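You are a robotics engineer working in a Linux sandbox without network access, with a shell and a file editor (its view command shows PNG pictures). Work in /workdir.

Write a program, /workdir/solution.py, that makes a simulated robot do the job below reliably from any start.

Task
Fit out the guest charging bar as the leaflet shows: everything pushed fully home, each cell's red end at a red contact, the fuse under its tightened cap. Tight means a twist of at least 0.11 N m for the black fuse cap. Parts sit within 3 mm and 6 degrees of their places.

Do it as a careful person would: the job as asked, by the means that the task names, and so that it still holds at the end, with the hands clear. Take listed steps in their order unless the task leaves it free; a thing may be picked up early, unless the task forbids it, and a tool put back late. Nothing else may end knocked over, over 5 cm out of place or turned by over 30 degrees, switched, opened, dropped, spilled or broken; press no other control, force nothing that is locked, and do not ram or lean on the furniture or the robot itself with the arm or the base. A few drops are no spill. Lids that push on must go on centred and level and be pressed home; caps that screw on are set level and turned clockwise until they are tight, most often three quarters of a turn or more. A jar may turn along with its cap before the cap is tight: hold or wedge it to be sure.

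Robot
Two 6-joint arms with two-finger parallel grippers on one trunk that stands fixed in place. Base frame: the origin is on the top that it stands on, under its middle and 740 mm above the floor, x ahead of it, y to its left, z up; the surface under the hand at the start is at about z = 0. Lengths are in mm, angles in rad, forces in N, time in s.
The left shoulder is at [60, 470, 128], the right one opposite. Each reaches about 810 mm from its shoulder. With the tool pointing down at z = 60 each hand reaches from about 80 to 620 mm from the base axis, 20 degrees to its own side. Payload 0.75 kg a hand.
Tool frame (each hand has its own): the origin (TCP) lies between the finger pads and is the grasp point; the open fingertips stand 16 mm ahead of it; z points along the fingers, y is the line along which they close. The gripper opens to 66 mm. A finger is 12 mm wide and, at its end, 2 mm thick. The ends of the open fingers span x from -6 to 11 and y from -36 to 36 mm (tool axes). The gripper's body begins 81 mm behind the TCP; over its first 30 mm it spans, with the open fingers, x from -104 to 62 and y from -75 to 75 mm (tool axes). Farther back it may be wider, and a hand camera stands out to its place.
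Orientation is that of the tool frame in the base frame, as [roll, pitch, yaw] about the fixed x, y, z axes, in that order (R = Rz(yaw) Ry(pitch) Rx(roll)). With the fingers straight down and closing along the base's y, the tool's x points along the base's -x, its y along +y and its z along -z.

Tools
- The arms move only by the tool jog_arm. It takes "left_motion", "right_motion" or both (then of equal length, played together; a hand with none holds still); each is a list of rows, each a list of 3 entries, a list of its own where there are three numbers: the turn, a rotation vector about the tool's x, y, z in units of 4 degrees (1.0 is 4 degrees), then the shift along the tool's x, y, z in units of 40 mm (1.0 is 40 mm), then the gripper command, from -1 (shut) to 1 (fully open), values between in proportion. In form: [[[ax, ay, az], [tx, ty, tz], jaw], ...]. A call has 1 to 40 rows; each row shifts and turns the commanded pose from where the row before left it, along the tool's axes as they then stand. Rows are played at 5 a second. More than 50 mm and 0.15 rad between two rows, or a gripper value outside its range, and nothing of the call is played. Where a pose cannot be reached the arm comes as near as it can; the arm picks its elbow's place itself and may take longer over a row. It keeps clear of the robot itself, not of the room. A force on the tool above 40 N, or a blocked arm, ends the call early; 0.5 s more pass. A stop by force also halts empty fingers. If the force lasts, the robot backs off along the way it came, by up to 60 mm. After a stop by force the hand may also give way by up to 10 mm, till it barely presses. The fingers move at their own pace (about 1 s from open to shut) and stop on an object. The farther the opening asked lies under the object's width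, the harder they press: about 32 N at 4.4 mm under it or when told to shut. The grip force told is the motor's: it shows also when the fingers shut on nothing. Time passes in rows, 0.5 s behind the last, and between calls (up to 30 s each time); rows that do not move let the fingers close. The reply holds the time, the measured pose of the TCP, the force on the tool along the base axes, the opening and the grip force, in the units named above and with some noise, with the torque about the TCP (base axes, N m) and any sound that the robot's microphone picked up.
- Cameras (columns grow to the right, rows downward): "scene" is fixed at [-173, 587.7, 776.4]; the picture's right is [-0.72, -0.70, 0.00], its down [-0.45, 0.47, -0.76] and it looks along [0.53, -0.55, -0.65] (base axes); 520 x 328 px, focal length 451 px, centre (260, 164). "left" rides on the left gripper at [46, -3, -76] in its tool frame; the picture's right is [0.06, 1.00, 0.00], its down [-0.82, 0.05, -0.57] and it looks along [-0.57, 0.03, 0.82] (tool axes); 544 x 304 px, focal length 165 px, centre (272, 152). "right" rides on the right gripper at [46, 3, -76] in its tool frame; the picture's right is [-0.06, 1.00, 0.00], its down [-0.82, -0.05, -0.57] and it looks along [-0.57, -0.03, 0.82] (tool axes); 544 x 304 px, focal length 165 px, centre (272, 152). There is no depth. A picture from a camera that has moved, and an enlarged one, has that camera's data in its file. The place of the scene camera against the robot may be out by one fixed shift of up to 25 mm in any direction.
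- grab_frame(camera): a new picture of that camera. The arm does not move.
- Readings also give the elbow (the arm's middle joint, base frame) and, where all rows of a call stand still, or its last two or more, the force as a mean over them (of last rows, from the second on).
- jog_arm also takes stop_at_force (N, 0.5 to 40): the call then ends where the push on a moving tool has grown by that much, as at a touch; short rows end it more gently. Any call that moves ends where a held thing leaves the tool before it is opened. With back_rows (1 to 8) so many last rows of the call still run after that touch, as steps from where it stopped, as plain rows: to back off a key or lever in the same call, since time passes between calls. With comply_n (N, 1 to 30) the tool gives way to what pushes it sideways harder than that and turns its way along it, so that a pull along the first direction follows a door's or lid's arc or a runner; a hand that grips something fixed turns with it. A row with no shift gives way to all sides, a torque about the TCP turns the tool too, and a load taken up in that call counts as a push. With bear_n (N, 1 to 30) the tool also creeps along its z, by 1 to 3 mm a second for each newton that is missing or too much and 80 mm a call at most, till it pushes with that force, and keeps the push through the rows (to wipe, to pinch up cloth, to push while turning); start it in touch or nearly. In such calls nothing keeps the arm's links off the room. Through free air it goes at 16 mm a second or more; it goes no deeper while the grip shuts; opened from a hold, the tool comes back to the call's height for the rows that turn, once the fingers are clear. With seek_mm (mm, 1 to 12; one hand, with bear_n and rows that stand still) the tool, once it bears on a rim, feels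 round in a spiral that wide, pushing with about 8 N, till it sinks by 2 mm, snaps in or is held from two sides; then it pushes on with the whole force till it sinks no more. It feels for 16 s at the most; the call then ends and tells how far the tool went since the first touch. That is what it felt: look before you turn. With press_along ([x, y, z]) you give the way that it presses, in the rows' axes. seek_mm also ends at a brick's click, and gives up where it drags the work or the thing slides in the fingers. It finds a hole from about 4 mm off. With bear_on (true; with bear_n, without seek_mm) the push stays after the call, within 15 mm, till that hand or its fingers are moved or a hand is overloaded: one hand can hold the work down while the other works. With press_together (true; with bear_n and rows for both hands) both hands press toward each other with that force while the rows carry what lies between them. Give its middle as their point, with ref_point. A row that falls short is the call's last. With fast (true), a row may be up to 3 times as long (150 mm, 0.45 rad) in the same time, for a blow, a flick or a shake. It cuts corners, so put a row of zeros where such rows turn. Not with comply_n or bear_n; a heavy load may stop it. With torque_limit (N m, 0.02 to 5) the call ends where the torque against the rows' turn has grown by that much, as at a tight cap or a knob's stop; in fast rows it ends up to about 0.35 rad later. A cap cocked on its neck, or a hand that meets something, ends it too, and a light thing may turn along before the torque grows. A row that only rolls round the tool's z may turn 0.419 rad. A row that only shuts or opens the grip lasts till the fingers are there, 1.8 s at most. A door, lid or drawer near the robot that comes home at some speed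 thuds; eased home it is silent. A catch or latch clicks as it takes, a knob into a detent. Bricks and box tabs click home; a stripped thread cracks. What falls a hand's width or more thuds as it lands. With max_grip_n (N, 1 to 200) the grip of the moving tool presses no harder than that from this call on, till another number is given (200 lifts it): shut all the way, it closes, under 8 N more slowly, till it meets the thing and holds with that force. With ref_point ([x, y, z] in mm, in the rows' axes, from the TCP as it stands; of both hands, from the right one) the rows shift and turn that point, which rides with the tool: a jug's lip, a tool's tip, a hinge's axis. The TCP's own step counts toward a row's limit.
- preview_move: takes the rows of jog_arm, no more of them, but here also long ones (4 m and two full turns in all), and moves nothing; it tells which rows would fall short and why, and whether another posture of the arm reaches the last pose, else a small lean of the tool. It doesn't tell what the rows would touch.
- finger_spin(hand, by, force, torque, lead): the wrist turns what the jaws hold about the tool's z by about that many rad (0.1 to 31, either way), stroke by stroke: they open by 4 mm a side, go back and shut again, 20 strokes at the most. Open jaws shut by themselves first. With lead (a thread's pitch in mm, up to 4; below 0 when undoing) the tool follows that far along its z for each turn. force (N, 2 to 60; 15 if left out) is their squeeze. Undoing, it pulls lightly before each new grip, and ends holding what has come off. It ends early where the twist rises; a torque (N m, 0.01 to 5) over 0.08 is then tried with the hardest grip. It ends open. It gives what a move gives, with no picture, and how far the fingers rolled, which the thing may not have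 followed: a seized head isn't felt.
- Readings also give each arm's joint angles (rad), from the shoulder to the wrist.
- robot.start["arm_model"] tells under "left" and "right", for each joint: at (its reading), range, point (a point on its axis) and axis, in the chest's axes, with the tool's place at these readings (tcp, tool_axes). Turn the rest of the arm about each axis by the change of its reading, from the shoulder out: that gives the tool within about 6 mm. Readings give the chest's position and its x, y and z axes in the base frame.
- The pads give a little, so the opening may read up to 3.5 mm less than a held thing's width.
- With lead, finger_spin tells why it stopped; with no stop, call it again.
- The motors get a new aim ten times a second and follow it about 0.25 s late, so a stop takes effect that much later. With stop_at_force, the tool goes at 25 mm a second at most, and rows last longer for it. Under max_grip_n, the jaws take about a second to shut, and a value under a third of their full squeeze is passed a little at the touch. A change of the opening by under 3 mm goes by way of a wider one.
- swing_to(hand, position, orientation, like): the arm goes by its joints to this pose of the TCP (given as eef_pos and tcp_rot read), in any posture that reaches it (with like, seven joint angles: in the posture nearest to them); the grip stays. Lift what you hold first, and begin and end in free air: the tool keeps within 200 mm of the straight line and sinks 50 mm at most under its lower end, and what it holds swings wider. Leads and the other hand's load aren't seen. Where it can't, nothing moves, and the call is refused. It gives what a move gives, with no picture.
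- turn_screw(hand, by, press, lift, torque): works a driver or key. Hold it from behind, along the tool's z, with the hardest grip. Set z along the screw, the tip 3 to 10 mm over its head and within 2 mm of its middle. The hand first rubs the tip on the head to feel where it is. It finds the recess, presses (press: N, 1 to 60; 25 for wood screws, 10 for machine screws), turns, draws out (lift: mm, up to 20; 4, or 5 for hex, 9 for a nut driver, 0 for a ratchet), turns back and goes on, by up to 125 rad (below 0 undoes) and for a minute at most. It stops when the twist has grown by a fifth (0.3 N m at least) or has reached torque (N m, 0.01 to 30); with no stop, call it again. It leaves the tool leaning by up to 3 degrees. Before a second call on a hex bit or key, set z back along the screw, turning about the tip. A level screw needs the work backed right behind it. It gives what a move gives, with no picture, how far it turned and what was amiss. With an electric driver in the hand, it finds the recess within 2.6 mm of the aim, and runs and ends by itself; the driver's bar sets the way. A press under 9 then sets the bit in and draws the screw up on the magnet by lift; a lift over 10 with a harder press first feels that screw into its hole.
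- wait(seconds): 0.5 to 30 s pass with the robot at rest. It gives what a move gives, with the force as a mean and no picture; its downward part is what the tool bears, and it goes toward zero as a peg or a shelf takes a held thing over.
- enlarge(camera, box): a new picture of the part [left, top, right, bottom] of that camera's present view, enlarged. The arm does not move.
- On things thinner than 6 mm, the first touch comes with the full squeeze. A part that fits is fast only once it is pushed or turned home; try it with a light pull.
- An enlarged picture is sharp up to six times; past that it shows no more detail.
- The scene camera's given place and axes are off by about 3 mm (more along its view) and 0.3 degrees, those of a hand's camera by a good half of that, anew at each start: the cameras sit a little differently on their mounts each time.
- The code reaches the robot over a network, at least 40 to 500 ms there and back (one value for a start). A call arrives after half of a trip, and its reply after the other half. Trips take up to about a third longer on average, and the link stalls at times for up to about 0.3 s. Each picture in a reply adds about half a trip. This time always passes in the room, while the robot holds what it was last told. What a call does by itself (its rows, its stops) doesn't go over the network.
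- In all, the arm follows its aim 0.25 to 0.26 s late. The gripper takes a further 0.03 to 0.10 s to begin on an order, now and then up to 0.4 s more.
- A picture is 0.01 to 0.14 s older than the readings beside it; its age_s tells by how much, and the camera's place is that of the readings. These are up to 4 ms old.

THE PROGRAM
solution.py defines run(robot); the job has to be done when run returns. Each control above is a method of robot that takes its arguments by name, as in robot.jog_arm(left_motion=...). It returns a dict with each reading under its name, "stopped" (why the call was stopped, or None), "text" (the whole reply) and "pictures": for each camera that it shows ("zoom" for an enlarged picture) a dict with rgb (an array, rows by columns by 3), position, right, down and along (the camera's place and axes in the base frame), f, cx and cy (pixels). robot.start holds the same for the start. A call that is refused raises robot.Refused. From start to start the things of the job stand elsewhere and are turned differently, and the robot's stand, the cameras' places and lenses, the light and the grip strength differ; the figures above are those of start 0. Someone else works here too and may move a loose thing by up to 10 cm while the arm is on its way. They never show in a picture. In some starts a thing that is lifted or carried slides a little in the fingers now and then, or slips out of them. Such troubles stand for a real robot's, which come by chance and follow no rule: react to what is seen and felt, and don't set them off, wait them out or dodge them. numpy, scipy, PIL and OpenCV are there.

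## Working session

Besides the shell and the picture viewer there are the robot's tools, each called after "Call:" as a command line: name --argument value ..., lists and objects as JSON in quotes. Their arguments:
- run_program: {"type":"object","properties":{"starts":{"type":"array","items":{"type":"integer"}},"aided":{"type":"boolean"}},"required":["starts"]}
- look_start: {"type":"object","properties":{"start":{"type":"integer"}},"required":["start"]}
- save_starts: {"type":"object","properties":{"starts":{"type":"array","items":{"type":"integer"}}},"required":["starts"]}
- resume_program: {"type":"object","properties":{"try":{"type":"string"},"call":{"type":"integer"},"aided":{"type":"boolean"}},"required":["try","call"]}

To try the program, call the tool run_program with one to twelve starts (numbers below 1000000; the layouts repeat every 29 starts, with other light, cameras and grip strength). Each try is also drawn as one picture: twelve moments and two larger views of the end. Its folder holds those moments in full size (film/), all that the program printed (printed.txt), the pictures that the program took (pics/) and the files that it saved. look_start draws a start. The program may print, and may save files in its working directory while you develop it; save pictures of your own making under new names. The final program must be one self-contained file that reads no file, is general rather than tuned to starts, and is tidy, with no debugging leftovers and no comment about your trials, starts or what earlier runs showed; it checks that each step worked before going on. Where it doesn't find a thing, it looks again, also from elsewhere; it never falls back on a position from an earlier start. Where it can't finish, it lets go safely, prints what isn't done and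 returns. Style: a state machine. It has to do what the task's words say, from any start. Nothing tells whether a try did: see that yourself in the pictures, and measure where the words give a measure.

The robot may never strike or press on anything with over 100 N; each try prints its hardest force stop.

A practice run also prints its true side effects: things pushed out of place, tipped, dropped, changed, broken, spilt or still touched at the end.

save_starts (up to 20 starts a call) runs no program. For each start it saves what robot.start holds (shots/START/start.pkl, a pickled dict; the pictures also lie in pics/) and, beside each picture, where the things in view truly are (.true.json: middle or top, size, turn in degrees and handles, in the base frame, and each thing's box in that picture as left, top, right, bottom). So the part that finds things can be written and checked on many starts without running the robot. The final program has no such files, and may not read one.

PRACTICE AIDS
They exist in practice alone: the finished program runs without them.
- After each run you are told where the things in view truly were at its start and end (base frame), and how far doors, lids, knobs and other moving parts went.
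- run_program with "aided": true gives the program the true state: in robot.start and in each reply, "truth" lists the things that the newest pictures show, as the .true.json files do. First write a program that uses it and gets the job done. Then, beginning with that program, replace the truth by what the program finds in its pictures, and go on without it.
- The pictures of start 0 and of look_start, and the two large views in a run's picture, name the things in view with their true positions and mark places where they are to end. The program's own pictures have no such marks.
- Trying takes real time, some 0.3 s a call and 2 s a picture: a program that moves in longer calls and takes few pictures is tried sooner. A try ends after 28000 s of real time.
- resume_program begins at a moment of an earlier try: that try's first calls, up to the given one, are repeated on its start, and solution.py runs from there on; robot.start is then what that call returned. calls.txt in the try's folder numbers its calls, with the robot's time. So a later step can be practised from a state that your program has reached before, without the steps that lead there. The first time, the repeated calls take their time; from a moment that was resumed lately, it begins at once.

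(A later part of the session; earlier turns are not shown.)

```bash
cd /workdir/dev && cat src/40_arm.py src/50_calib.py; cat dv.py rec.py; cat ../solution.py
```

```text
# ---------------------------------------------------------------- the arms
# Joint angles are waist, shoulder, elbow, forearm roll, wrist and hand roll, signed alike on both sides.

UPPER_ARM, FOREARM, HAND = np.array([59.55, 0, 300.0]), 300.0, 199.65
JOINT_AXES = (EZ, EY, EY, EZ, EY, EZ)
LINKS = (0 * EZ, 0 * EZ, UPPER_ARM, FOREARM * EZ, 0 * EZ, 0 * EZ)
LOWEST = np.array([-2.9, -1.6, 0.4, -2.9, 0.3, -2.9])
HIGHEST = np.array([2.9, 1.17, 2.75, 2.9, 2.12, 2.9])
DOWN = np.diag([-1.0, 1.0, -1.0])
OPEN = 66.0


def joint_frames(shoulder, joints):
    frames = [pose(shoulder)]
    for angle, axis, link in zip(joints, JOINT_AXES, LINKS):
        frames.append(frames[-1] @ pose(link, turn(axis * angle)))
    return frames[1:]


def forward(shoulder, joints):
    return joint_frames(shoulder, joints)[-1] @ pose(HAND * EZ)


def jacobian(shoulder, joints):
    frames = joint_frames(shoulder, joints)
    axes = np.array([frame[:3, :3] @ axis for frame, axis in zip(frames, JOINT_AXES)])
    levers = apply(frames[-1], HAND * EZ) - np.array([frame[:3, 3] for frame in frames])
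    return np.hstack([np.cross(axes, levers), axes]).T


def inverse(shoulder, tool):
    """The joint angles for a pose; a pose out of reach gives a straight elbow, which is past LOWEST."""
    wrist = tool[:3, 3] - HAND * tool[:3, 2] - shoulder
    upper, crank, span = norm(UPPER_ARM), np.arctan2(UPPER_ARM[0], UPPER_ARM[2]), norm(wrist)
    bend = np.arccos(np.clip((span ** 2 - upper ** 2 - FOREARM ** 2) / (2 * upper * FOREARM), -1, 1))
    waist = np.arctan2(wrist[1], wrist[0])
    lean = np.arctan2(norm(wrist[:2]), wrist[2]) - np.arctan2(FOREARM * np.sin(bend), upper + FOREARM * np.cos(bend))
    rest = (turn(EZ * waist) @ turn(EY * (lean + bend))).T @ tool[:3, :3]
    return np.array([waist, lean - crank, bend + crank, np.arctan2(rest[1, 2], rest[0, 2]),
                     np.arccos(np.clip(rest[2, 2], -1, 1)), np.arctan2(rest[2, 1], -rest[2, 0])])


def camera_of(picture):
    return pose(picture["position"], axes_from(picture["along"], picture["down"]))


class Arm:
    """One arm. Poses are true poses of the tool, except those called read or commanded."""
    FRICTION = np.array([0.1, 0.45, 0.45, 0.1, 0.1, 0.1]) * DEG

    def __init__(self, robot, side):
        self.robot, self.side, self.sign = robot, side, 1 if side == "left" else -1
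        start = self.reply = robot.start
        self.shoulder = np.add(start["chest position"], start["arm_model"][side]["point"][1])
        self.read = self.commanded = self.read_pose()
        self.lens = start["pictures"][side]
        self.told_mount = inv(self.read) @ camera_of(self.lens)
        self.mount = self.told_mount
        self.offsets, self.stand, self.local = np.zeros(6), np.zeros(3), np.eye(4)
        self.white = np.array([215.0, 205.0, 180.0])
        self.jaw = 1.0

    def read_pose(self):
        turned = Rotation.from_euler("xyz", self.reply[self.side + "_tcp_rot"])
        return pose(self.reply[self.side + "_eef_pos"], turned.as_matrix())

    @property
    def joints(self):
        return inverse(self.shoulder, self.read)

    @property
    def tool(self):
        return self.tool_at(self.joints)

    @property
    def opening(self):
        return self.reply[self.side + "_gripper_width"]

    def tool_at(self, joints):
        return self.local @ forward(self.shoulder + self.stand, joints + self.offsets)

    def joints_for(self, tool):
        return inverse(self.shoulder + self.stand, inv(self.local) @ tool) - self.offsets

    def leeway(self, tool):
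        """How far the joints stay from their limits at a pose; negative if it is out of reach."""
        joints = self.joints_for(tool)
        return min((joints - LOWEST).min(), (HIGHEST - joints).min())

    def call(self, control, **arguments):
        self.reply = getattr(self.robot, control)(**arguments)
        self.read = self.read_pose()
        return self.reply

    def play(self, commands, **options):
        """Command these poses in turn. Returns why the robot stopped early, if it did."""
        for first in range(0, len(commands), 40):
            rows = []
            for command in commands[first:first + 40]:
                step = inv(self.commanded) @ command
                rows.append([(rotvec_of(step) / (4 * DEG)).round(5).tolist(), (step[:3, 3] / 40).round(5).tolist(), self.jaw])
                self.commanded = command
            stopped = self.call("jog_arm", **{self.side + "_motion": rows}, **options)["stopped"]
            if stopped:
                self.commanded = self.read
                return stopped
        return None

    def swing(self, tools, pace=36.0, rest=1):
        """Go through these poses by the joints, in free air."""
        joints, commands = inverse(self.shoulder, self.commanded), []
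        for tool in tools:
            goal = self.joints_for(tool)
            trial = [forward(self.shoulder, q) for q in np.linspace(joints, goal, 9)]
            steps = np.array([gap(b, a) for a, b in zip(trial, trial[1:])])
            count = int(8 * max(norm(steps[:, :3]).max() / pace, norm(steps[:, 3:]).max() / 0.135)) + 1
            commands += [forward(self.shoulder, q) for q in np.linspace(joints, goal, count + 1)[1:]]
            joints = goal
        return self.play(commands + commands[-1:] * rest)

    def set_jaw(self, opening, **options):
        self.jaw = float(np.clip(2 * opening / OPEN - 1, -1, 1))
        return self.play([self.commanded] * 2, **options)

    def view_from(self, tool, opening=None, picture=None):
        covers = fingers(inv(self.mount), self.opening if opening is None else opening)
        return View(picture or self.lens, tool @ self.mount, self.white, covers)

    def photograph(self, points):
        """An enlarged picture that takes in these points, as far as the camera sees them."""
        whole = self.view_from(self.tool)
        pixels = np.clip(whole.project(points)[0], 0, whole.size)
        half = whole.size / 2 * np.clip((np.ptp(pixels, axis=0) / whole.size).max(), 1 / 6, 1)
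        middle = np.clip((pixels.min(0) + pixels.max(0)) / 2, half, whole.size - half)
        frame = np.rint(np.r_[middle - half, middle + half]).astype(int).tolist()
        picture = self.robot.enlarge(camera=self.side, box=frame)["pictures"]["zoom"]
        self.read = camera_of(picture) @ inv(self.told_mount)
        return self.view_from(self.tool, picture=picture)


# ---------------------------------------------------------------- calibration on the bar

CAMERA_DOUBT = (1.2, 0.3 * DEG)
FINGERTIP = Shape([Solid(FINGER.solids[0].points, "any", 1.0, DARK_INSIDE)])


def find_bar(view):
    """The bar in a view whose camera may be off by some degrees, from its row of white squares."""
    shade = view.image().mean(-1)
    bright = shade > 0.62 * cv2.dilate(shade, np.ones((9, 9)))
    squares = []
    for contour in cv2.findContours(cv2.erode(bright.astype(np.uint8), np.ones((2, 2))), cv2.RETR_LIST,
                                    cv2.CHAIN_APPROX_SIMPLE)[0]:
        flat = view.on_level(contour[:, 0], PLATE_TOP)[:, :2].astype(np.float32)
        middle, sides, _ = cv2.minAreaRect(flat)
        if 60 < min(sides) and max(sides) < 115 and cv2.contourArea(flat) > 0.8 * sides[0] * sides[1]:
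            squares.append(np.r_[middle, 0])
    fits = []
    pairs = [(a, b) for a, b in itertools.permutations(squares, 2) if 65 < norm(b - a) < 115]
    for a, b in sorted(pairs, key=lambda pair: norm((pair[0] + pair[1]) / 2 - view.camera[:3, 3]))[:2]:
        for index in (-1.5, -0.5, 0.5, 1.5):
            guess = pose((a + b) / 2 - index * PITCH * unit(b - a), axes_from(EZ, b - a))
            fits.append(fit_shape([view], BAR, guess, (16, 12, 9, 6, 4, 2.5, 1.5)))
    fits = [fit for fit in fits if fit.support > 0.5 and fit.length > 900 and lean_of(fit.frame) < 20 * DEG]
    return max(fits, key=lambda fit: (fit.support - 0.5) * fit.length, default=None)


@dataclass
class Sighting:
    """The bar as a hand's camera saw it at some reading of the joints."""
    arm: Arm
    joints: np.ndarray
    camera: np.ndarray
    weight: np.ndarray

    @staticmethod
    def of(arm, view, fit):
        lever = np.eye(6)
        lever[:3, 3:] = np.cross(view.camera[:3, 3] - fit.frame[:3, 3], np.eye(3))
        doubt = 6 * lever @ np.linalg.inv(fit.information + stiffness(100.0, 1.0)) @ lever.T
        doubt += np.linalg.inv(stiffness(0.6, 0.2 * DEG))
        return Sighting(arm, arm.joints, inv(fit.frame) @ view.camera, np.linalg.cholesky(np.linalg.inv(doubt)).T)


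def calibrate(arms, sightings, bar, bar_doubt):
    """Set each arm's joint offsets and stand so that all sightings agree. Returns the bar's pose."""
    spreads = np.r_[np.tile(np.r_[np.array([1, 1, 1, 4, 4, 4]) * DEG, 1.5, 1.5, 1.5], 2), bar_doubt, bar_doubt, bar_doubt / 300]
    state = np.r_[np.concatenate([np.r_[arm.offsets, arm.stand] for arm in arms]), 0, 0, 0]
    for count in range(6):
        placed = nudged(bar, np.r_[state[18:20], 0, 0, 0, state[20]])
        system, pull = np.diag(1 / spreads ** 2), -state / spreads ** 2
        for sighting in sightings:
            arm = sighting.arm
            k = 9 * arms.index(arm)
            joints, shoulder = sighting.joints + state[k:k + 6], arm.shoulder + state[k + 6:k + 9]
            tool = forward(shoulder, joints)
            camera, seen = tool @ arm.mount, placed @ sighting.camera
            rows = np.zeros((6, 21))
            rows[:, k:k + 6] = jacobian(shoulder, joints)
            rows[:3, k:k + 6] += np.cross(rows[3:, k:k + 6].T, camera[:3, 3] - tool[:3, 3]).T
            rows[:3, k + 6:k + 9] = np.eye(3)
            rows[:2, 18:20] = -np.eye(2)
            rows[:, 20] = -np.r_[np.cross(EZ, seen[:3, 3] - placed[:3, 3]), EZ]
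            rows, miss = sighting.weight @ rows, sighting.weight @ gap(seen, camera)
            trust = 1.0 if count < 2 else 1 / (1 + miss @ miss / 25)
            system += trust * rows.T @ rows
            pull += trust * rows.T @ miss
        state += np.linalg.solve(system, pull)
    for k, arm in enumerate(arms):
        arm.offsets, arm.stand, arm.local = state[9 * k:9 * k + 6], state[9 * k + 6:9 * k + 9], np.eye(4)
    return nudged(bar, np.r_[state[18:20], 0, 0, 0, state[20]])

import os; os.environ['OPENBLAS_NUM_THREADS']='1'
import sys,pickle,glob,time,json; sys.path.insert(0,'/workdir/dev')
from sol import *
np.set_printoptions(precision=2,suppress=True,linewidth=200)
def cam_of(p): 
    R=np.array([p['right'],p['down'],p['along']]).T; u,_,vt=np.linalg.svd(R); return pose(p['position'],u@vt)
def tool_of(r,h): return pose(r[h+'_eef_pos'],Rotation.from_euler('xyz',r[h+'_tcp_rot']).as_matrix())
def draw(view,items,scale=1,gamma=0.7,text='',others=(),crop=None):
    im=(255*(view.rgb[...,::-1]/255.)**gamma).astype('uint8'); im=cv2.resize(im,None,fx=scale,fy=scale,interpolation=cv2.INTER_CUBIC)
    for shape,T in items:
        eye=apply(inv(T),view.camera[:3,3]); px=norm(np.clip(eye,shape.low,shape.high)-eye)/view.f
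        P=apply(T,shape.outline(eye,max(px*4/scale,0.2)).points); P=P[view.shows(P,others)]
        for u in (view.project(P)[0]+0.5)*scale-0.5: cv2.circle(im,(int(round(u[0]*8)),int(round(u[1]*8))),5,(255,255,0) if shape.solids[0].colour not in('teal','blue','green') else (255,0,255),-1,cv2.LINE_AA,3)
    if crop is not None:
        c=(view.project(apply(items[0][1],items[0][0].centre))[0]*scale); im=cv2.getRectSubPix(im,(crop,crop),(float(int(c[0]))+.5,float(int(c[1]))+.5))
    cv2.putText(im,text,(3,14),0,0.45,(0,255,255),1,cv2.LINE_AA)
    return im
def sheet(ims,cols=3,out='/tmp/m.jpg'):
    h=max(i.shape[0] for i in ims);w=max(i.shape[1] for i in ims); M=np.zeros((h*((len(ims)+cols-1)//cols),w*cols,3),'uint8')
    for k,i in enumerate(ims): M[k//cols*h:k//cols*h+i.shape[0],k%cols*w:k%cols*w+i.shape[1]]=i
    cv2.imwrite(out,M,[1,92])
def ps(T): return np.r_[T[:3,3],Rotation.from_matrix(T[:3,:3]).as_euler('xyz')/DEG]
def dg(g): return np.r_[g[:3],g[3:]/DEG]
def fit_dims(build,P,free,items,rounds=4,reach=0.8,sig=1.0):
    """items: list of [views, T, prior|None]; bundle-adjust the named dimensions."""
    from scipy.spatial import cKDTree
    P=dict(P)
    for it in range(rounds):
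        S=build(**P); pieces=S.solids+S.marks
        dS=[]
        for k in free:
            S2=build(**{**P,k:P[k]+0.01}); dS.append([(b.points-a.points)/0.01 for a,b in zip(pieces,S2.solids+S2.marks)])
        n=len(free); H=np.eye(n)/sig**2; g=np.zeros(n); sup=[]
        for item in items:
            views,T,prior=item[:3]
            f=fit_shape(views,S,T,[reach*1.5,reach],prior); item[1]=T=f.frame; sup.append(f.support)
            A=np.zeros((6+n,6+n)); b=np.zeros(6+n); A[:6,:6]+=np.eye(6)*1e-3
            if prior is not None: A[:6,:6]+=prior[1]; b[:6]+=prior[1]@gap(prior[0],T)
            for v in views:
                sc=Scan(v,S,T,reach)
                if sc.count<6: continue
                off,m=sc.match(np.zeros(sc.count),sc.reach*0.6); J=np.zeros((sc.count,n)); pull=sc.jacobian[:,:3]@T[:3,:3]
                for o in np.unique(sc.line.owners):
                    r=np.flatnonzero(sc.line.owners==o); V=pieces[o].points
                    d=V[None]-sc.line.points[r][:,None]; t=(d*sc.line.tangents[r][:,None]).sum(-1); e=norm(d-t[...,None]*sc.line.tangents[r][:,None])
                    i=np.argmin(e+1e3*(t>0),1); j=np.argmin(e+1e3*(t<=0),1); a=np.arange(len(r)); w=(-t[a,i]/(t[a,j]-t[a,i]+1e-9))[:,None]
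                    for k in range(n): J[r,k]=((dS[k][o][i]*(1-w)+dS[k][o][j]*w)*pull[r]).sum(1)
                R=np.hstack([sc.jacobian,J]); w=m*np.maximum(sc.weights,0.5); A+=R.T@(R*w[:,None]); b+=R.T@(off*w)
            K=A[6:,:6]@np.linalg.inv(A[:6,:6]); H+=A[6:,6:]-K@A[:6,6:]; g+=b[6:]-K@b[:6]
        d=np.linalg.solve(H,g); sd=np.sqrt(np.diag(np.linalg.inv(H)))
        for k,x in zip(free,d): P[k]+=x
    print(' '.join(f'{k}={P[k]:.2f}({s:.2f})' for k,s in zip(free,sd)),'sup',np.array(sup) if len(sup)<16 else np.percentile(sup,[0,25,50,100]))
    return P
"""dev wrapper: records every robot call"""
import pickle,time,numpy as np
class Rec:
    def __init__(s,robot):
        s.r=robot; s.start=robot.start; s.Refused=robot.Refused; s.f=open('log.txt','w'); s.p=open('rec.pkl','wb'); s.n=0; s.t0=time.time(); s.clock=0
        pickle.dump(('start',{},robot.start),s.p)
    def log(s,*a): print(f'[{s.n} {s.clock:.0f}s]',*a,file=s.f,flush=True)
    def put(s,*a): pickle.dump(('put',s.n,a),s.p); s.p.flush()
    def __getattr__(s,name):
        fn=getattr(s.r,name)
        def w(**k):
            r=fn(**k); s.n+=1; s.clock=r.get('clock',s.clock)
            if r.get('truth'): s.truth=r['truth']
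            pickle.dump((name,k,{a:b for a,b in r.items() if a!='pictures'}),s.p); s.p.flush(); return r
        return w
def load(path):
    out=[]
    with open(path+'/rec.pkl','rb') as f:
        while True:
            try: out.append(pickle.load(f))
            except EOFError: return out
import sys; sys.path.insert(0,'/workdir/dev')
from dv import *; from rec import Rec
def run(robot):
    R=Rec(robot); arms=[Arm(R,'left'),Arm(R,'right')]; S=[]; bar=None
    for a in arms: a.swing([pose([260,a.sign*400,280],DOWN)])
    for a in arms:
        for x,y,z,yaw,tilt in ((240,150,270,0,0),(300,190,230,-75,0),(330,100,200,50,0)):
            a.swing([pose([x,a.sign*y,z],turn(EZ*a.sign*yaw*DEG)@DOWN)],rest=2)
            v=a.photograph(box((170,380),(a.sign*-100,a.sign*300),(30,40)) if bar is None else apply(bar,box(100,(0,a.sign*220),(30,40))))
            f=find_bar(v) if len(S)%3==0 else fit_shape([v],BAR,bar,(25,16,12,9,6,4,2.5,1.5))
            S.append(Sighting.of(a,v,f))
            if bar is None: bar=pose(f.frame[:3,3]*[1,1,0],axes_from(EZ,f.frame[:3,1]))
            bar=calibrate(arms,S,bar,100.)
            R.log(a.side,f.support,f.length,ps(f.frame),ps(bar),a.offsets/DEG,a.stand)
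        a.swing([pose([260,a.sign*400,280],DOWN)])
    rng=np.random.default_rng(1)
    for a in arms:
        c=apply(bar,[0,a.sign*(88 if a.sign>0 else 176),40]); T=pose(c+[0,0,60],DOWN)
        a.swing([shifted(T,[0,0,120]),T]); q0=a.joints_for(T); d=np.zeros(6); sg=np.ones(6)
        for k in range(30):
            sg=np.where(rng.random(6)<0.3,-sg,sg); sg=np.where(abs(d)>0.9*DEG,-np.sign(d),sg); d=d+sg*rng.uniform(0.05,0.6,6)*DEG
            a.play([forward(a.shoulder,q0+d)]*(1 if k<15 else 2)); qm=a.joints; rp=a.reply
            v=a.photograph(c+box(70,110,1)); f=fit_shape([v],BAR,bar,(6,4,2.5,1.5,1,1))
            R.put('step',a.side,q0+d,qm,a.joints,rp,bar@inv(f.frame)@a.tool,a.tool,f.support,a.shoulder)
        a.swing([T]); a.set_jaw(30)
        def rep(tag):
            rp=a.reply; t=a.tool; v=a.photograph(c+box((-60,0),110,1)); f=fit_shape([v],BAR,bar,(6,4,2.5,1.5,1,1)); tr=bar@inv(f.frame)@a.tool
            R.log(tag,'model',dg(gap(t,pose(c+16*EZ,DOWN))),'later',dg(gap(a.tool,t))[:3],'true-model',dg(gap(tr,a.tool)),f'{f.support:.2f}',rp[a.side+'_force'],rp[a.side+'_ft_torque'],rp['stopped'],[l for l in rp['text'].split('\n') if not l.startswith(('left','right','chest','clock'))])
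        line=lambda z0,z1,n:[forward(a.shoulder,a.joints_for(pose(c+[0,0,16+z],DOWN))) for z in np.linspace(z0,z1,n+1)[1:]]
        a.play(line(44,8,4)); rep('hover')
        a.play(line(8,-14,11),stop_at_force=8); rep('touch')
        a.play([a.commanded]*2); rep('still')
        for n in (5,15,30):
            a.play([a.commanded]*5,bear_n=n,bear_on=(a.sign>0)); rep(f'bear{n}')
        a.play([a.commanded]*2); rep('still')
        a.commanded=a.read; R.log('read',ps(a.read))
        a.play([shifted(a.read,[0,0,z]) for z in (10,20,30,30)]); rep('up30'); R.log(dg(gap(a.read,a.commanded)))
        a.swing([shifted(T,[0,0,150]),pose([260,a.sign*400,280],DOWN)])
```

View /workdir/start0/pics/000_scene.png

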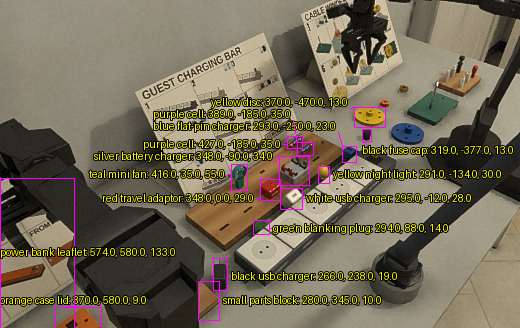

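```bash
cd /workdir && cat tab.py && wc tab.txt && head -c 14000 tab.txt
```

```text
import json,pickle,collections
T=collections.defaultdict(dict)
for s in range(29):
  for c in ('scene','left','right'):
    th=json.load(open(f'shots/{s}/pics/000_{c}.true.json'))['things']
    n=collections.Counter()
    for t in th:
        T[t['name']+str(n[t['name']])][s]=t; n[t['name']]+=1
for k,v in T.items():
    if any(w in k for w in ('orange','power','disc','thumb','circuit','yellow fuse')): continue
    print('==',k,next(iter(v.values()))['size'], set(kk for t in v.values() for kk in t))
    print('; '.join(f"{s}:{int(t['centre'][0])},{int(t['centre'][1])},{int(t['centre'][2])} y{int(t['yaw'])}"+(f" T{t['tilt']}" if t['tilt'] else '') for s,t in v.items()))
  515  5865 50189 tab.txt
0 [-173.   587.7  776.4] [ 0.5283 -0.5453 -0.6508] 450.6 (328, 520, 3) [395.9, 469.7, 224.8] [362.4, -359.1, 229.3] [0.1, 0.0, 127.9] 165.0 165.0
1 [  46.6 -233.2  995.4] [ 0.2972  0.2098 -0.9315] 450.6 (328, 520, 3) [275.8, 92.0, 283.7] [329.3, -130.5, 227.5] [0.0, 0.1, 128.0] 165.0 165.0
2 [ 35.3 485.7 815.8] [ 0.2893 -0.6058 -0.7411] 450.6 (328, 520, 3) [344.2, 86.2, 226.7] [299.1, -190.6, 298.0] [0.1, -0.1, 128.0] 165.0 165.0
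3 [-147.  -335.2  836.2] [ 0.4289  0.4242 -0.7975] 450.6 (328, 520, 3) [346.4, 234.9, 250.8] [337.3, -108.6, 227.1] [-0.0, -0.1, 128.0] 165.0 165.0
4 [-169.8  539.8  590.8] [ 0.5188 -0.6626 -0.5402] 450.6 (328, 520, 3) [350.7, 49.7, 225.5] [340.0, -243.4, 228.7] [-0.2, -0.0, 127.9] 165.0 165.0
5 [ -56.2 1006.5  779. ] [ 0.2924 -0.768  -0.5698] 450.6 (328, 520, 3) [336.2, 112.8, 227.6] [317.7, -155.2, 228.6] [-0.1, -0.2, 128.0] 165.0 165.0
6 [135.5 135.8 985.2] [ 0.2246 -0.1185 -0.9672] 444.7 (328, 520, 3) [319.1, 153.9, 257.3] [328.9, -131.4, 226.9] [-0.1, -0.1, 128.0] 165.0 165.0
7 [  -72.3 -1232.6   430.5] [ 0.4136  0.8816 -0.2276] 450.6 (328, 520, 3) [290.0, 5.9, 225.7] [326.4, -336.8, 298.4] [-0.0, 0.0, 128.0] 165.0 165.0
8 [-178.4  271.2  834.3] [ 0.4982 -0.4095 -0.7643] 450.6 (328, 520, 3) [351.8, 44.6, 226.0] [296.6, -294.9, 353.7] [0.1, -0.1, 128.0] 165.0 165.0
9 [  70.  -818.   597.1] [ 0.2341  0.81   -0.5376] 450.6 (328, 520, 3) [352.2, 41.7, 225.3] [418.9, -367.1, 247.8] [0.1, -0.0, 127.7] 165.0 165.0
10 [-152.   456.9  651.9] [ 0.57   -0.5554 -0.6055] 450.6 (328, 520, 3) [348.1, 66.7, 225.8] [309.6, -171.6, 268.1] [0.0, 0.1, 128.1] 165.0 165.0
11 [-124.2  472.   762.6] [ 0.4352 -0.5352 -0.724 ] 441.0 (328, 520, 3) [321.2, 150.4, 254.0] [313.5, -164.3, 227.8] [-0.2, 0.1, 127.8] 165.0 165.0
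12 [-511.7  965.1 1107.4] [ 0.4799 -0.6113 -0.6293] 450.6 (328, 520, 3) [339.3, 102.0, 226.4] [363.9, -206.6, 228.3] [0.1, 0.3, 128.0] 165.0 165.0
13 [   5.3 -513.9  882.2] [ 0.3999  0.4579 -0.794 ] 450.6 (328, 520, 3) [344.8, 82.1, 226.4] [374.9, -267.4, 227.8] [0.0, 0.1, 128.2] 165.0 165.0
14 [-164.2 -440.   824.7] [ 0.4788  0.4414 -0.7589] 450.6 (328, 520, 3) [276.1, 90.0, 277.4] [331.4, -255.6, 265.5] [0.0, 0.1, 127.9] 165.0 165.0
15 [ -77.3 -457.9  778.8] [ 0.4644  0.5251 -0.7132] 399.1 (328, 520, 3) [320.8, 150.2, 228.4] [344.4, -83.8, 226.3] [-0.1, 0.1, 128.0] 165.0 165.0
16 [-163.6 -451.5  701.5] [ 0.5342  0.4906 -0.6884] 450.6 (328, 520, 3) [288.4, 34.7, 265.3] [367.2, -201.3, 228.3] [-0.0, -0.0, 127.9] 165.0 165.0
17 [-453.4  746.3 1329.6] [ 0.4966 -0.4436 -0.7461] 450.6 (328, 520, 3) [317.5, 158.1, 277.1] [329.4, -130.1, 227.0] [-0.0, -0.0, 127.9] 165.0 165.0
18 [ -56.8  504.2 1165. ] [ 0.304  -0.4684 -0.8296] 450.6 (328, 520, 3) [353.5, 34.5, 223.0] [358.9, -216.1, 228.5] [-0.1, -0.1, 128.1] 165.0 165.0
19 [132.4  30.7 991.5] [ 0.2175 -0.0755 -0.9731] 430.2 (328, 520, 3) [352.4, 34.2, 225.9] [327.2, -260.8, 294.1] [-0.0, -0.1, 128.0] 165.0 165.0
20 [ 102.6  103.7 1000.1] [ 0.2115  0.0212 -0.9772] 439.4 (328, 520, 3) [346.2, 235.0, 228.2] [281.8, -67.3, 260.9] [-0.2, 0.2, 127.9] 165.0 165.0
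21 [ 59.9 132.4 990.9] [ 0.284  -0.077  -0.9557] 428.4 (328, 520, 3) [317.2, 157.7, 227.5] [349.5, -58.8, 247.0] [-0.3, -0.1, 128.1] 165.0 165.0
22 [135.5 -89.9 980.9] [ 0.2026  0.2266 -0.9527] 402.3 (328, 520, 3) [313.2, 166.3, 282.2] [341.2, -95.1, 226.4] [0.2, 0.2, 128.0] 165.0 165.0
23 [-245.5  552.7 1064.6] [ 0.4378 -0.4789 -0.7609] 450.6 (328, 520, 3) [289.5, 22.5, 225.4] [269.8, -229.3, 319.1] [-0.1, 0.1, 127.9] 165.0 165.0
24 [-243.4  548.7 1103.5] [ 0.4389 -0.4544 -0.7752] 450.6 (328, 520, 3) [348.7, 63.7, 226.3] [319.0, -271.2, 251.1] [0.0, -0.0, 127.8] 165.0 165.0
25 [155.6 663.7 683.9] [ 0.1513 -0.7195 -0.6778] 450.6 (328, 520, 3) [338.3, 107.2, 270.1] [334.3, -117.3, 251.4] [0.0, -0.1, 127.9] 165.0 165.0
26 [-211.9 -466.2  581.8] [ 0.6461  0.5737 -0.5033] 450.6 (328, 520, 3) [276.7, 87.9, 278.5] [336.4, -111.3, 227.6] [0.1, 0.2, 127.8] 165.0 165.0
27 [102.1 810.9 641.6] [ 0.204  -0.7656 -0.6101] 450.6 (328, 520, 3) [312.1, 169.2, 264.6] [346.0, -76.6, 225.9] [0.1, 0.0, 128.0] 165.0 165.0
28 [-361.9  721.5  769.1] [ 0.5581 -0.6499 -0.5159] 450.6 (328, 520, 3) [350.1, 57.7, 225.1] [349.7, -230.1, 257.7] [-0.1, 0.1, 128.0] 165.0 165.0
== ceramic fuse
   0 centre=[378.0, -245.0, 20.0] size=[6.0, 6.0, 32.0] yaw=90.0 tilt=0 foot_top_z=[4.0, 36.0]
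   2 centre=[378.0, -245.0, 20.0] size=[6.0, 6.0, 32.0] yaw=90.0 tilt=0 foot_top_z=[4.0, 36.0]
   3 centre=[393.0, -164.0, 20.0] size=[6.0, 6.0, 32.0] yaw=90.0 tilt=0 foot_top_z=[4.0, 36.0]
   4 centre=[378.0, -245.0, 20.0] size=[6.0, 6.0, 32.0] yaw=90.0 tilt=0 foot_top_z=[4.0, 36.0]
   6 centre=[428.0, -195.0, 20.0] size=[6.0, 6.0, 32.0] yaw=90.0 tilt=0 foot_top_z=[4.0, 36.0]
   8 centre=[378.0, -295.0, 20.0] size=[6.0, 6.0, 32.0] yaw=90.0 tilt=0 foot_top_z=[4.0, 36.0]
   9 centre=[378.0, -245.0, 20.0] size=[6.0, 6.0, 32.0] yaw=90.0 tilt=0 foot_top_z=[4.0, 36.0]
   10 centre=[428.0, -245.0, 20.0] size=[6.0, 6.0, 32.0] yaw=90.0 tilt=0 foot_top_z=[4.0, 36.0]
   11 centre=[378.0, -195.0, 20.0] size=[6.0, 6.0, 32.0] yaw=90.0 tilt=0 foot_top_z=[4.0, 36.0]
   12 centre=[378.0, -245.0, 20.0] size=[6.0, 6.0, 32.0] yaw=90.0 tilt=0 foot_top_z=[4.0, 36.0]
   13 centre=[428.0, -295.0, 20.0] size=[6.0, 6.0, 32.0] yaw=89.0 tilt=0 foot_top_z=[4.0, 36.0]
   17 centre=[428.0, -195.0, 20.0] size=[6.0, 6.0, 32.0] yaw=90.0 tilt=0 foot_top_z=[4.0, 36.0]
   18 centre=[428.0, -295.0, 20.0] size=[6.0, 6.0, 32.0] yaw=90.0 tilt=0 foot_top_z=[4.0, 36.0]
   19 centre=[428.0, -245.0, 20.0] size=[6.0, 6.0, 32.0] yaw=90.0 tilt=0 foot_top_z=[4.0, 36.0]
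   20 centre=[428.0, -95.0, 20.0] size=[6.0, 6.0, 32.0] yaw=90.0 tilt=0 foot_top_z=[4.0, 36.0]
   21 centre=[428.0, -195.0, 20.0] size=[6.0, 6.0, 32.0] yaw=90.0 tilt=0 foot_top_z=[4.0, 36.0]
   23 centre=[378.0, -245.0, 20.0] size=[6.0, 6.0, 32.0] yaw=90.0 tilt=0 foot_top_z=[4.0, 36.0]
   24 centre=[378.0, -245.0, 20.0] size=[6.0, 6.0, 32.0] yaw=90.0 tilt=0 foot_top_z=[4.0, 36.0]
   25 centre=[415.0, -193.0, 20.0] size=[6.0, 6.0, 32.0] yaw=89.0 tilt=0 foot_top_z=[4.0, 36.0]
   28 centre=[428.0, -295.0, 20.0] size=[6.0, 6.0, 32.0] yaw=90.0 tilt=0 foot_top_z=[4.0, 36.0]
== white usb charger
   0 centre=[295.0, -12.0, 28.0] size=[38.0, 26.0, 59.0] yaw=90.0 tilt=28 foot_top_z=[-4.0, 60.0]
   1 centre=[314.0, 283.0, 13.0] size=[38.0, 26.0, 59.0] yaw=179.0 tilt=90 foot_top_z=[0.0, 26.0]
   2 centre=[348.0, 150.0, 35.0] size=[38.0, 26.0, 59.0] yaw=90.0 tilt=0 foot_top_z=[5.0, 64.0]
   3 centre=[442.0, 312.0, 13.0] size=[38.0, 26.0, 59.0] yaw=-77.0 tilt=90 foot_top_z=[0.0, 26.0]
   4 centre=[332.0, 225.0, 13.0] size=[38.0, 26.0, 59.0] yaw=-17.0 tilt=90 foot_top_z=[0.0, 26.0]
   5 centre=[349.0, 320.0, 13.0] size=[38.0, 26.0, 59.0] yaw=-146.0 tilt=90 foot_top_z=[0.0, 26.0]
   6 centre=[384.0, 283.0, 13.0] size=[38.0, 26.0, 59.0] yaw=-81.0 tilt=90 foot_top_z=[0.0, 26.0]
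   7 centre=[398.0, 100.0, 35.0] size=[38.0, 26.0, 59.0] yaw=90.0 tilt=0 foot_top_z=[5.0, 64.0]
   8 centre=[348.0, 100.0, 35.0] size=[38.0, 26.0, 59.0] yaw=90.0 tilt=0 foot_top_z=[5.0, 64.0]
   9 centre=[330.0, 232.0, 13.0] size=[38.0, 26.0, 59.0] yaw=101.0 tilt=90 foot_top_z=[0.0, 26.0]
   10 centre=[356.0, 228.0, 13.0] size=[38.0, 26.0, 59.0] yaw=-110.0 tilt=90 foot_top_z=[0.0, 26.0]
   11 centre=[389.0, 292.0, 13.0] size=[38.0, 26.0, 59.0] yaw=-87.0 tilt=90 foot_top_z=[0.0, 26.0]
   12 centre=[386.0, 235.0, 13.0] size=[38.0, 26.0, 59.0] yaw=-95.0 tilt=90 foot_top_z=[0.0, 26.0]
   13 centre=[574.0, 153.0, 13.0] size=[38.0, 26.0, 59.0] yaw=-48.0 tilt=90 foot_top_z=[0.0, 26.0]
   14 centre=[295.0, 40.0, 28.0] size=[38.0, 26.0, 59.0] yaw=90.0 tilt=28 foot_top_z=[-4.0, 60.0]
   15 centre=[347.0, 59.0, 32.0] size=[38.0, 26.0, 59.0] yaw=-67.0 tilt=14 foot_top_z=[-2.0, 65.0]
   16 centre=[398.0, 200.0, 35.0] size=[38.0, 26.0, 59.0] yaw=90.0 tilt=0 foot_top_z=[5.0, 64.0]
   17 centre=[525.0, 231.0, 13.0] size=[38.0, 26.0, 59.0] yaw=16.0 tilt=90 foot_top_z=[0.0, 26.0]
   18 centre=[431.0, 214.0, 13.0] size=[38.0, 26.0, 59.0] yaw=-156.0 tilt=90 foot_top_z=[0.0, 26.0]
   19 centre=[432.0, 250.0, 13.0] size=[38.0, 26.0, 59.0] yaw=-177.0 tilt=90 foot_top_z=[0.0, 26.0]
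   20 centre=[456.0, 380.0, 13.0] size=[38.0, 26.0, 59.0] yaw=131.0 tilt=90 foot_top_z=[0.0, 26.0]
   21 centre=[345.0, 164.0, 28.0] size=[38.0, 26.0, 59.0] yaw=-90.0 tilt=28 foot_top_z=[-4.0, 60.0]
   22 centre=[345.0, 225.0, 28.0] size=[38.0, 26.0, 59.0] yaw=90.0 tilt=28 foot_top_z=[-4.0, 60.0]
   23 centre=[272.0, 226.0, 13.0] size=[38.0, 26.0, 59.0] yaw=69.0 tilt=90 foot_top_z=[0.0, 26.0]
   24 centre=[496.0, 236.0, 13.0] size=[38.0, 26.0, 59.0] yaw=-168.0 tilt=90 foot_top_z=[0.0, 26.0]
   25 centre=[396.0, 202.0, 35.0] size=[38.0, 26.0, 59.0] yaw=89.0 tilt=0 foot_top_z=[5.0, 64.0]
   26 centre=[448.0, 331.0, 13.0] size=[38.0, 26.0, 59.0] yaw=18.0 tilt=90 foot_top_z=[0.0, 26.0]
   27 centre=[464.0, 381.0, 13.0] size=[38.0, 26.0, 59.0] yaw=59.0 tilt=90 foot_top_z=[0.0, 26.0]
   28 centre=[458.0, 176.0, 13.0] size=[38.0, 26.0, 59.0] yaw=64.0 tilt=90 foot_top_z=[0.0, 26.0]
== black usb charger
   0 centre=[266.0, 238.0, 19.0] size=[38.0, 26.0, 59.0] yaw=64.0 tilt=90 foot_top_z=[0.0, 38.0]
   1 centre=[295.0, 153.0, 28.0] size=[38.0, 26.0, 59.0] yaw=-90.0 tilt=28 foot_top_z=[-4.0, 60.0]
   2 centre=[403.0, 236.0, 13.0] size=[38.0, 26.0, 59.0] yaw=-15.0 tilt=90 foot_top_z=[0.0, 26.0]
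   3 centre=[299.0, 189.0, 20.0] size=[38.0, 26.0, 59.0] yaw=-92.0 tilt=49 foot_top_z=[-9.0, 50.0]
   4 centre=[348.0, 75.0, 35.0] size=[38.0, 26.0, 59.0] yaw=90.0 tilt=0 foot_top_z=[5.0, 64.0]
   5 centre=[469.0, 344.0, 13.0] size=[38.0, 26.0, 59.0] yaw=31.0 tilt=90 foot_top_z=[0.0, 26.0]
   6 centre=[347.0, 28.0, 31.0] size=[38.0, 26.0, 59.0] yaw=-111.0 tilt=15 foot_top_z=[-2.0, 65.0]
   7 centre=[344.0, -210.0, 25.0] size=[38.0, 26.0, 59.0] yaw=90.0 tilt=36 foot_top_z=[-7.0, 56.0]
   8 centre=[297.0, 194.0, 13.0] size=[38.0, 26.0, 59.0] yaw=-2.0 tilt=90 foot_top_z=[0.0, 26.0]
   9 centre=[465.0, 221.0, 13.0] size=[38.0, 26.0, 59.0] yaw=-110.0 tilt=90 foot_top_z=[0.0, 26.0]
   10 centre=[349.0, 117.0, 34.0] size=[38.0, 26.0, 59.0] yaw=27.0 tilt=1 foot_top_z=[5.0, 64.0]
   11 centre=[348.0, 125.0, 35.0] size=[38.0, 26.0, 59.0] yaw=90.0 tilt=0 foot_top_z=[5.0, 64.0]
   12 centre=[198.0, 229.0, 13.0] size=[38.0, 26.0, 59.0] yaw=-162.0 tilt=90 foot_top_z=[0.0, 26.0]
   13 centre=[346.0, -13.0, 27.0] size=[38.0, 26.0, 59.0] yaw=90.0 tilt=29 foot_top_z=[-6.0, 59.0]
   14 centre=[299.0, 114.0, 34.0] size=[38.0, 26.0, 59.0] yaw=44.0 tilt=4 foot_top_z=[3.0, 65.0]
   15 centre=[398.0, 125.0, 35.0] size=[38.0, 26.0, 59.0] yaw=90.0 tilt=0 foot_top_z=[5.0, 64.0]
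   16 centre=[406.0, 296.0, 13.0] size=[38.0, 26.0, 59.0] yaw=156.0 tilt=90 foot_top_z=[0.0, 26.0]
   17 centre=[347.0, 86.0, 34.0] size=[38.0, 26.0, 59.0] yaw=8.0 tilt=3 foot_top_z=[3.0, 64.0]
   18 centre=[344.0, 136.0, 25.0] size=[38.0, 26.0, 59.0] yaw=-90.0 tilt=36 foot_top_z=[-7.0, 56.0]
   19 centre=[549.0, 205.0, 13.0] size=[38.0, 26.0, 59.0] yaw=58.0 tilt=90 foot_top_z=[0.0, 26.0]
   20 centre=[348.0, 289.0, 29.0] size=[38.0, 26.0, 59.0] yaw=90.0 tilt=11 foot_top_z=[-2.0, 61.0]
   21 centre=[548.0, 247.0, 13.0] size=[38.0, 26.0, 59.0] yaw=-89.0 tilt=90 foot_top_z=[0.0, 26.0]
   22 centre=[518.0, 145.0, 21.0] size=[38.0, 26.0, 59.0] yaw=-90.0 tilt=46 foot_top_z=[-8.0, 51.0]
   23 centre=[433.0, 253.0, 13.0] size=[38.0, 26.0, 59.0] yaw=-77.0 tilt=90 foot_top_z=[0.0, 26.0]
   24 centre=[298.0, 95.0, 32.0] size=[38.0, 26.0, 59.0] yaw=120.0 tilt=10 foot_top_z=[0.0, 65.0]
   25 centre=[394.0, 127.0, 35.0] size=[38.0, 26.0, 59.0] yaw=89.0 tilt=0 foot_top_z=[5.0, 64.0]
   26 centre=[346.0, 282.0, 29.0] size=[38.0, 26.0, 59.0] yaw=95.0 tilt=7 foot_top_z=[-1.0, 60.0]
   27 centre=[435.0, 310.0, 13.0] size=[38.0, 26.0, 59.0] yaw=-110.0 tilt=90 foot_top_z=[0.0, 26.0]
   28 centre=[345.0, 90.0, 28.0] size=[38.0, 26.0, 59.0] yaw=90.0 tilt=28 foot_top_z=[-4.0, 60.0]
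== red travel adaptor
   0 centre=[348.0, 0.0, 29.0] size=[38.0, 36.0, 47.0] yaw=90.0 tilt=0 foot_top_z=[5.0, 52.0]
   1 centre=[348.0, 50.0, 29.0] size=[38.0, 36.0, 47.0] yaw=90.0 tilt=0 foot_top_z=[5.0, 52.0]
   2 centre=[302.0, 14.0, 28.0] size=[38.0, 36.0, 47.0] yaw=-123.0 tilt=2 foot_top_z=[4.0, 53.0]
   3 centre=[362.0, 81.0, 29.0] size=[38.0, 36.0, 47.0] yaw=90.0 tilt=0 foot_top_z=[5.0, 52.0]
   4 centre=[348.0, 0.0, 29.0] size=[38.0, 36.0, 47.0] yaw=90.0 tilt=0 foot_top_z=[5.0, 52.0]
   5 centre=[414.0, 80.0, 29.0] size=[38.0, 36.0, 47.0] yaw=89.0 tilt=0 foot_top_z=[5.0, 52.0]
   6 centre=[458.0, 282.0, 18.0] size=[38.0, 36.0, 47.0] yaw=-7.0 tilt=90 foot_top_z=[0.0, 36.0]
   7 centre=[350.0, -55.0, 25.0] size=[38.0, 36.0, 47.0] yaw=-90.0 tilt=22 foot_top_z=[-4.0, 53.0]
   8 centre=[348.0, -50.0, 29.0] size=[38.0, 36.0, 47.0] yaw=90.0 tilt=0 foot_top_z=[5.0, 52.0]
   9 centre=[348.0, 0.0, 29.0] size=[38.0, 36.0, 47.0] yaw=90.0 tilt=0 foot_top_z=[5.0, 52.0]
   10 centre=[398.0, 0.0, 29.0] size=[38.0, 36.0, 47.0] yaw=90.0 tilt=0 foot_top_z=[5.0, 52.0]
   11 centre=[348.0, 50.0, 29.0] size=[38.0, 36.0, 47.0] yaw=90.0 tilt=0 foot_top_z=[5.0, 52.0]
   12 centre=[348.0, 0.0, 29.0] size=[38.0, 36.0, 47.0] yaw=90.0 tilt=0 foot_top_z=[5.0, 52.0]
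   13 centre=[402.0, 175.0, 24.0] size=[38.0, 36.0, 47.0] yaw=98.0 tilt=0 foot_top_z=[0.0, 47.0]
   14 centre=[348.0, 0.0, 29.0] size=[38.0, 36.0, 47.0] yaw=90.0 tilt=0 foot_top_z=[5.0, 52.0]
   15 centre=[480.0, 267.0, 24.0] size=[38.0, 36.0, 47.0] yaw=-160.0 tilt=0 foot_top_z=[0.0, 47.0]
   16 centre=[398.0, 50.0, 29.0] size=[38.0, 36.0, 47.0] yaw=90.0 tilt=0 foot_top_z=[5.0, 52.0]
   17 centre=[461.0, 278.0, 24.0] size=[38.0, 36.0, 47.0] yaw=-11.0 tilt=0 foot_top_z=[0.0, 47.0]
   18 centre=[351.0, 32.0, 27.0] size=[38.0, 36.0, 47.0] yaw=-109.0 tilt=8 foot_top_z=[1.0, 54.0]
   19 centre=[398.0, 0.0, 29.0] size=[38.0, 36.0, 47.0] yaw=90.0 tilt=0 foot_top_z=[5.0, 52.0]
   20 centre=[398.0, 150.0, 29.0] size=[38.0, 36.0, 47.0] yaw=90.0 tilt=0 foot_top_z=[5.0, 52.0]
   21 centre=[428.0, 314.0, 24.0] size=[38.0, 36.0, 
```

```bash
cd /workdir && python3 tab.py | grep -A1 -E "== (red|blue|green|silver|yellow night|black fuse|purple|teal|small parts)" | cut -c1-1100
```

```text
== red travel adaptor0 [38.0, 36.0, 47.0] {'foot_top_z', 'size', 'yaw', 'centre', 'box', 'tilt', 'name'}
0:348,0,29 y90; 1:348,50,29 y90; 2:302,14,28 y-123 T2; 3:362,81,29 y90; 4:348,0,29 y90; 5:414,80,29 y89; 6:458,282,18 y-7 T90; 7:350,-55,25 y-90 T22; 8:348,-50,29 y90; 9:348,0,29 y90; 10:398,0,29 y90; 11:348,50,29 y90; 12:348,0,29 y90; 13:402,175,24 y98; 14:348,0,29 y90; 15:480,267,24 y-160; 16:398,50,29 y90; 17:461,278,24 y-11; 18:351,32,27 y-109 T8; 19:398,0,29 y90; 20:398,150,29 y90; 21:428,314,24 y171; 22:398,100,29 y90; 23:348,0,29 y90; 24:348,0,29 y90; 25:392,52,29 y89; 26:398,100,29 y90; 27:350,282,25 y-91 T22; 28:398,-50,29 y90
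== silver battery charger0 [62.0, 50.0, 57.0] {'foot_top_z', 'size', 'yaw', 'centre', 'box', 'tilt', 'name'}
0:348,-90,34 y90; 1:348,-40,34 y90; 2:333,-309,23 y-87 T39; 3:362,-9,34 y90; 4:348,-90,34 y90; 5:412,-10,34 y89; 6:398,-40,34 y90; 7:379,-406,29 y-168; 8:348,-140,34 y90; 9:348,-90,34 y90; 10:398,-90,34 y90; 11:348,-40,34 y90; 12:348,-90,34 y90; 13:399,-140,34 y89; 14:348,-90,34 y90; 15:398,-40,34 y90; 16:398,-40,34 y90; 17:398,-40,34 y90; 18:398,-140,34 y90; 19:398,-90,34 y90; 20:398,60,34 y90; 21:398,-40,34 y90; 22:464,337,29 y117; 23:348,-90,34 y90; 24:348,-90,34 y90; 25:389,-38,34 y89; 26:398,10,34 y90; 27:398,10,34 y90; 28:355,-214,33 y97 T4
== green blanking plug0 [36.0, 36.0, 38.0] {'foot_top_z', 'size', 'yaw', 'centre', 'box', 'tilt', 'name'}
0:294,88,14 y-89 T49; 1:428,-289,19 y-39; 2:451,-334,19 y-118; 3:155,-149,19 y-49; 4:426,-348,19 y-29; 5:409,-100,24 y89; 7:468,-377,19 y109; 8:294,-289,21 y160 T15; 9:382,-344,19 y19; 10:228,-360,19 y-123; 11:383,-316,19 y-55; 12:294,-181,14 y-87 T49; 13:572,-395,19 y108; 14:442,-330,19 y26; 15:345,-146,21 y-172 T12; 16:500,-260,19 y-165; 17:398,-130,24 y90; 18:436,-420,19 y-161; 19:398,-180,24 y90; 20:353,-209,19 y168; 21:391,-310,19 y71; 22:342,-58,14 y-90 T49; 23:294,-185,14 y93 T49; 24:457,-353,19 y130; 25:498,-314,19 y131; 26:480,-217,19 y167; 28:344,-301,15 y96 T59
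== yellow night light0 [28.0, 28.0, 59.0] {'foot_top_z', 'size', 'yaw', 'centre', 'box', 'tilt', 'name'}
0:291,-134,30 y-39; 1:416,165,45 y90; 2:465,192,30 y-53; 3:352,311,30 y107; 4:426,196,30 y31; 5:348,180,12 y-15 T86; 6:341,103,30 y-8; 7:344,-143,11 y171 T76; 8:290,40,30 y34; 9:296,-8,26 y-92 T37; 10:428,245,30 y-135; 11:297,228,30 y128; 12:291,175,30 y19; 13:469,64,45 y89; 14:430,218,11 y21 T76; 15:395,271,30 y-105; 16:338,-62,30 y-169; 17:522,174,24 y179 T48; 18:499,186,11 y-174 T82; 19:339,35,30 y132; 20:466,265,45 y90; 21:347,286,30 y144; 22:376,335,30 y-129; 23:292,-122,11 y-167 T76; 24:468,19,12 y25 T86; 25:359,280,30 y-130; 26:340,90,30 y-116; 27:466,215,45 y90; 28:352,150,30 y65
== teal mini fan0 [42.0, 12.0, 79.0] {'foot_top_z', 'size', 'yaw', 'centre', 'box', 'tilt', 'name'}
0:416,35,55 y90; 1:416,85,55 y90; 2:416,35,55 y90; 3:430,116,55 y90; 4:416,35,55 y90; 5:482,114,55 y89; 6:466,85,55 y90; 7:466,-15,55 y90; 8:416,-15,55 y90; 9:416,35,55 y90; 10:466,35,55 y90; 11:416,85,55 y90; 12:416,35,55 y90; 13:469,-16,55 y89; 14:416,35,55 y90; 15:466,85,55 y90; 16:466,85,55 y90; 17:466,85,55 y90; 18:466,-15,55 y90; 19:466,35,55 y90; 20:466,185,55 y90; 21:466,85,55 y90; 22:466,135,55 y90; 23:416,35,55 y90; 24:416,35,55 y90; 25:461,86,55 y89; 26:466,135,55 y90; 27:466,135,55 y90; 28:466,-15,55 y90
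== blue flat-pin charger0 [28.0, 28.0, 46.0] {'foot_top_z', 'size', 'yaw', 'centre', 'box', 'tilt', 'name'}
0:293,-250,23 y-178; 1:416,5,31 y90; 2:297,83,25 y-90 T27; 3:291,251,23 y-86; 4:297,173,29 y30 T11; 5:481,34,31 y89; 6:347,-123,25 y-90 T27; 7:466,-95,31 y90; 8:416,-95,31 y90; 9:468,-49,20 y179 T52; 10:508,200,23 y-88; 11:416,5,31 y90; 12:292,9,23 y84; 13:488,-361,14 y166 T90; 14:373,255,23 y106; 15:466,5,31 y90; 16:518,98,21 y-180 T48; 17:515,-43,17 y90 T49; 18:347,-295,25 y-90 T27; 19:497,-351,23 y100; 20:466,105,31 y90; 21:546,-290,23 y-101; 22:348,-164,28 y31 T13; 23:465,90,17 y90 T50; 24:416,-45,31 y90; 25:409,-253,23 y167; 26:466,55,31 y90; 27:348,127,28 y57 T14; 28:466,-95,31 y90
== purple cell0 [50.0, 14.0, 15.0] {'foot_top_z', 'size', 'yaw', 'centre', 'box', 'tilt', 'name'}
0:389,-185,35 y-90 T4; 1:389,-135,35 y-90 T4; 2:395,-226,33 y-76 T81; 3:404,-104,35 y-90 T4; 4:389,-185,35 y-90 T4; 5:451,-106,35 y-91 T4; 6:439,-135,35 y-90 T4; 7:458,-276,31 y-98 T142; 8:390,-235,35 y-90 T4; 9:390,-185,35 y-90 T4; 10:440,-185,35 y-90 T4; 11:390,-135,35 y-90 T4; 12:389,-185,35 y-90 T4; 13:440,-235,35 y-91 T4; 14:390,-185,35 y-90 T4; 15:440,-154,35 y83 T21; 16:440,-135,35 y-90 T4; 17:439,-135,35 y-90 T4; 18:440,-235,35 y-90 T4; 19:440,-185,35 y-90 T4; 20:439,-35,35 y-90 T4; 21:439,-135,35 y-90 T4; 22:440,-85,35 y-90 T4; 23:389,-185,35 y-90 T4; 24:389,-185,35 y-90 T4; 25:428,-134,35 y-91 T4; 26:440,-85,35 y-90 T4; 27:440,-85,35 y-90 T4; 28:439,-235,35 y-90 T4
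== purple cell1 [50.0, 14.0, 15.0] {'foot_top_z', 'size', 'yaw', 'centre', 'box', 'tilt', 'name'}
0:427,-185,35 y90 T4; 1:429,-152,35 y-90 T78; 2:460,-185,7 y89 T178; 3:442,-104,35 y90 T4; 4:427,-185,35 y90 T4; 5:489,-124,35 y97 T11; 6:478,-173,33 y-90 T13; 7:478,-235,35 y90 T4; 8:428,-235,35 y90 T4; 9:428,-185,35 y90 T4; 10:478,-185,35 y90 T4; 11:428,-135,35 y90 T4; 12:427,-185,35 y90 T4; 13:478,-236,35 y89 T4; 14:428,-185,35 y90 T4; 15:477,-135,35 y90 T4; 16:478,-135,35 y90 T4; 17:477,-135,35 y90 T4; 18:478,-235,35 y90 T4; 19:478,-185,35 y90 T4; 20:477,-35,35 y90 T4; 21:477,-135,35 y90 T4; 22:478,-85,35 y90 T4; 23:427,-185,35 y90 T4; 24:427,-185,35 y90 T4; 25:466,-135,35 y89 T4; 26:478,-85,35 y90 T4; 27:478,-85,35 y90 T4; 28:477,-235,35 y90 T4
== black fuse cap0 [24.0, 24.0, 26.0] {'foot_top_z', 'size', 'yaw', 'centre', 'box', 'tilt', 'name'}
0:319,-377,13 y-1; 1:489,-297,13 y14; 2:387,-333,13 y165; 3:347,-267,13 y-6; 4:313,-373,13 y123; 5:403,-280,13 y-67; 6:388,-321,13 y74; 7:570,-384,13 y17; 8:438,-408,13 y35; 9:464,-396,13 y8; 10:540,-308,13 y177; 11:395,-248,13 y-5; 12:397,-301,13 y173; 14:334,-314,13 y-34; 15:353,-326,13 y16; 16:287,-328,13 y39; 17:447,-273,13 y39; 18:376,-415,13 y-11; 19:410,-375,13 y-75; 20:443,-181,13 y74; 21:331,-319,13 y-65; 22:462,-223,13 y142; 23:162,-311,13 y35; 24:266,-361,13 y144; 25:314,-286,13 y-35; 26:412,-256,13 y-26; 27:581,-216,13 y69; 28:498,-384,13 y20
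== small parts block0 [132.0, 110.0, 20.0] {'foot_top_z', 'size', 'yaw', 'centre', 'box', 'tilt', 'name'}
0:280,345,10 y-90; 13:330,295,10 y-90; 15:330,395,10 y-90; 28:330,295,10 y-90
```

```bash
cd /workdir && ls runs/006_start22 runs/006_start22/pics | head -80; cat mont.py; python3 mont.py /tmp/m.jpg 2 1.3 shots/22/pics/000_scene.png shots/19/pics/000_scene.png shots/13/pics/000_scene.png shots/2/pics/000_scene.png
```

```text
runs/006_start22:
calls.txt
data.pkl
film
film.png
log.txt
pics
printed.txt
solution.py

runs/006_start22/pics:
000_left.json
000_left.png
000_right.json
000_right.png
000_scene.json
000_scene.png
007_zoom.json
007_zoom.png
012_zoom.json
012_zoom.png
017_zoom.json
017_zoom.png
023_zoom.json
023_zoom.png
029_zoom.json
029_zoom.png
034_zoom.json
034_zoom.png
039_zoom.json
039_zoom.png
044_zoom.json
044_zoom.png
import sys
from PIL import Image
def mont(files,out,cols=3,scale=1.0):
    ims=[Image.open(f).convert('RGB') for f in files]
    ims=[i.resize((int(i.width*scale),int(i.height*scale)),Image.LANCZOS) for i in ims]
    w=max(i.width for i in ims);h=max(i.height for i in ims)
    M=Image.new('RGB',(w*cols,h*((len(ims)+cols-1)//cols)))
    for k,i in enumerate(ims): M.paste(i,((k%cols)*w,(k//cols)*h))
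    M.save(out)
if __name__=='__main__':
    mont(sys.argv[4:],sys.argv[1],int(sys.argv[2]),float(sys.argv[3]))
```

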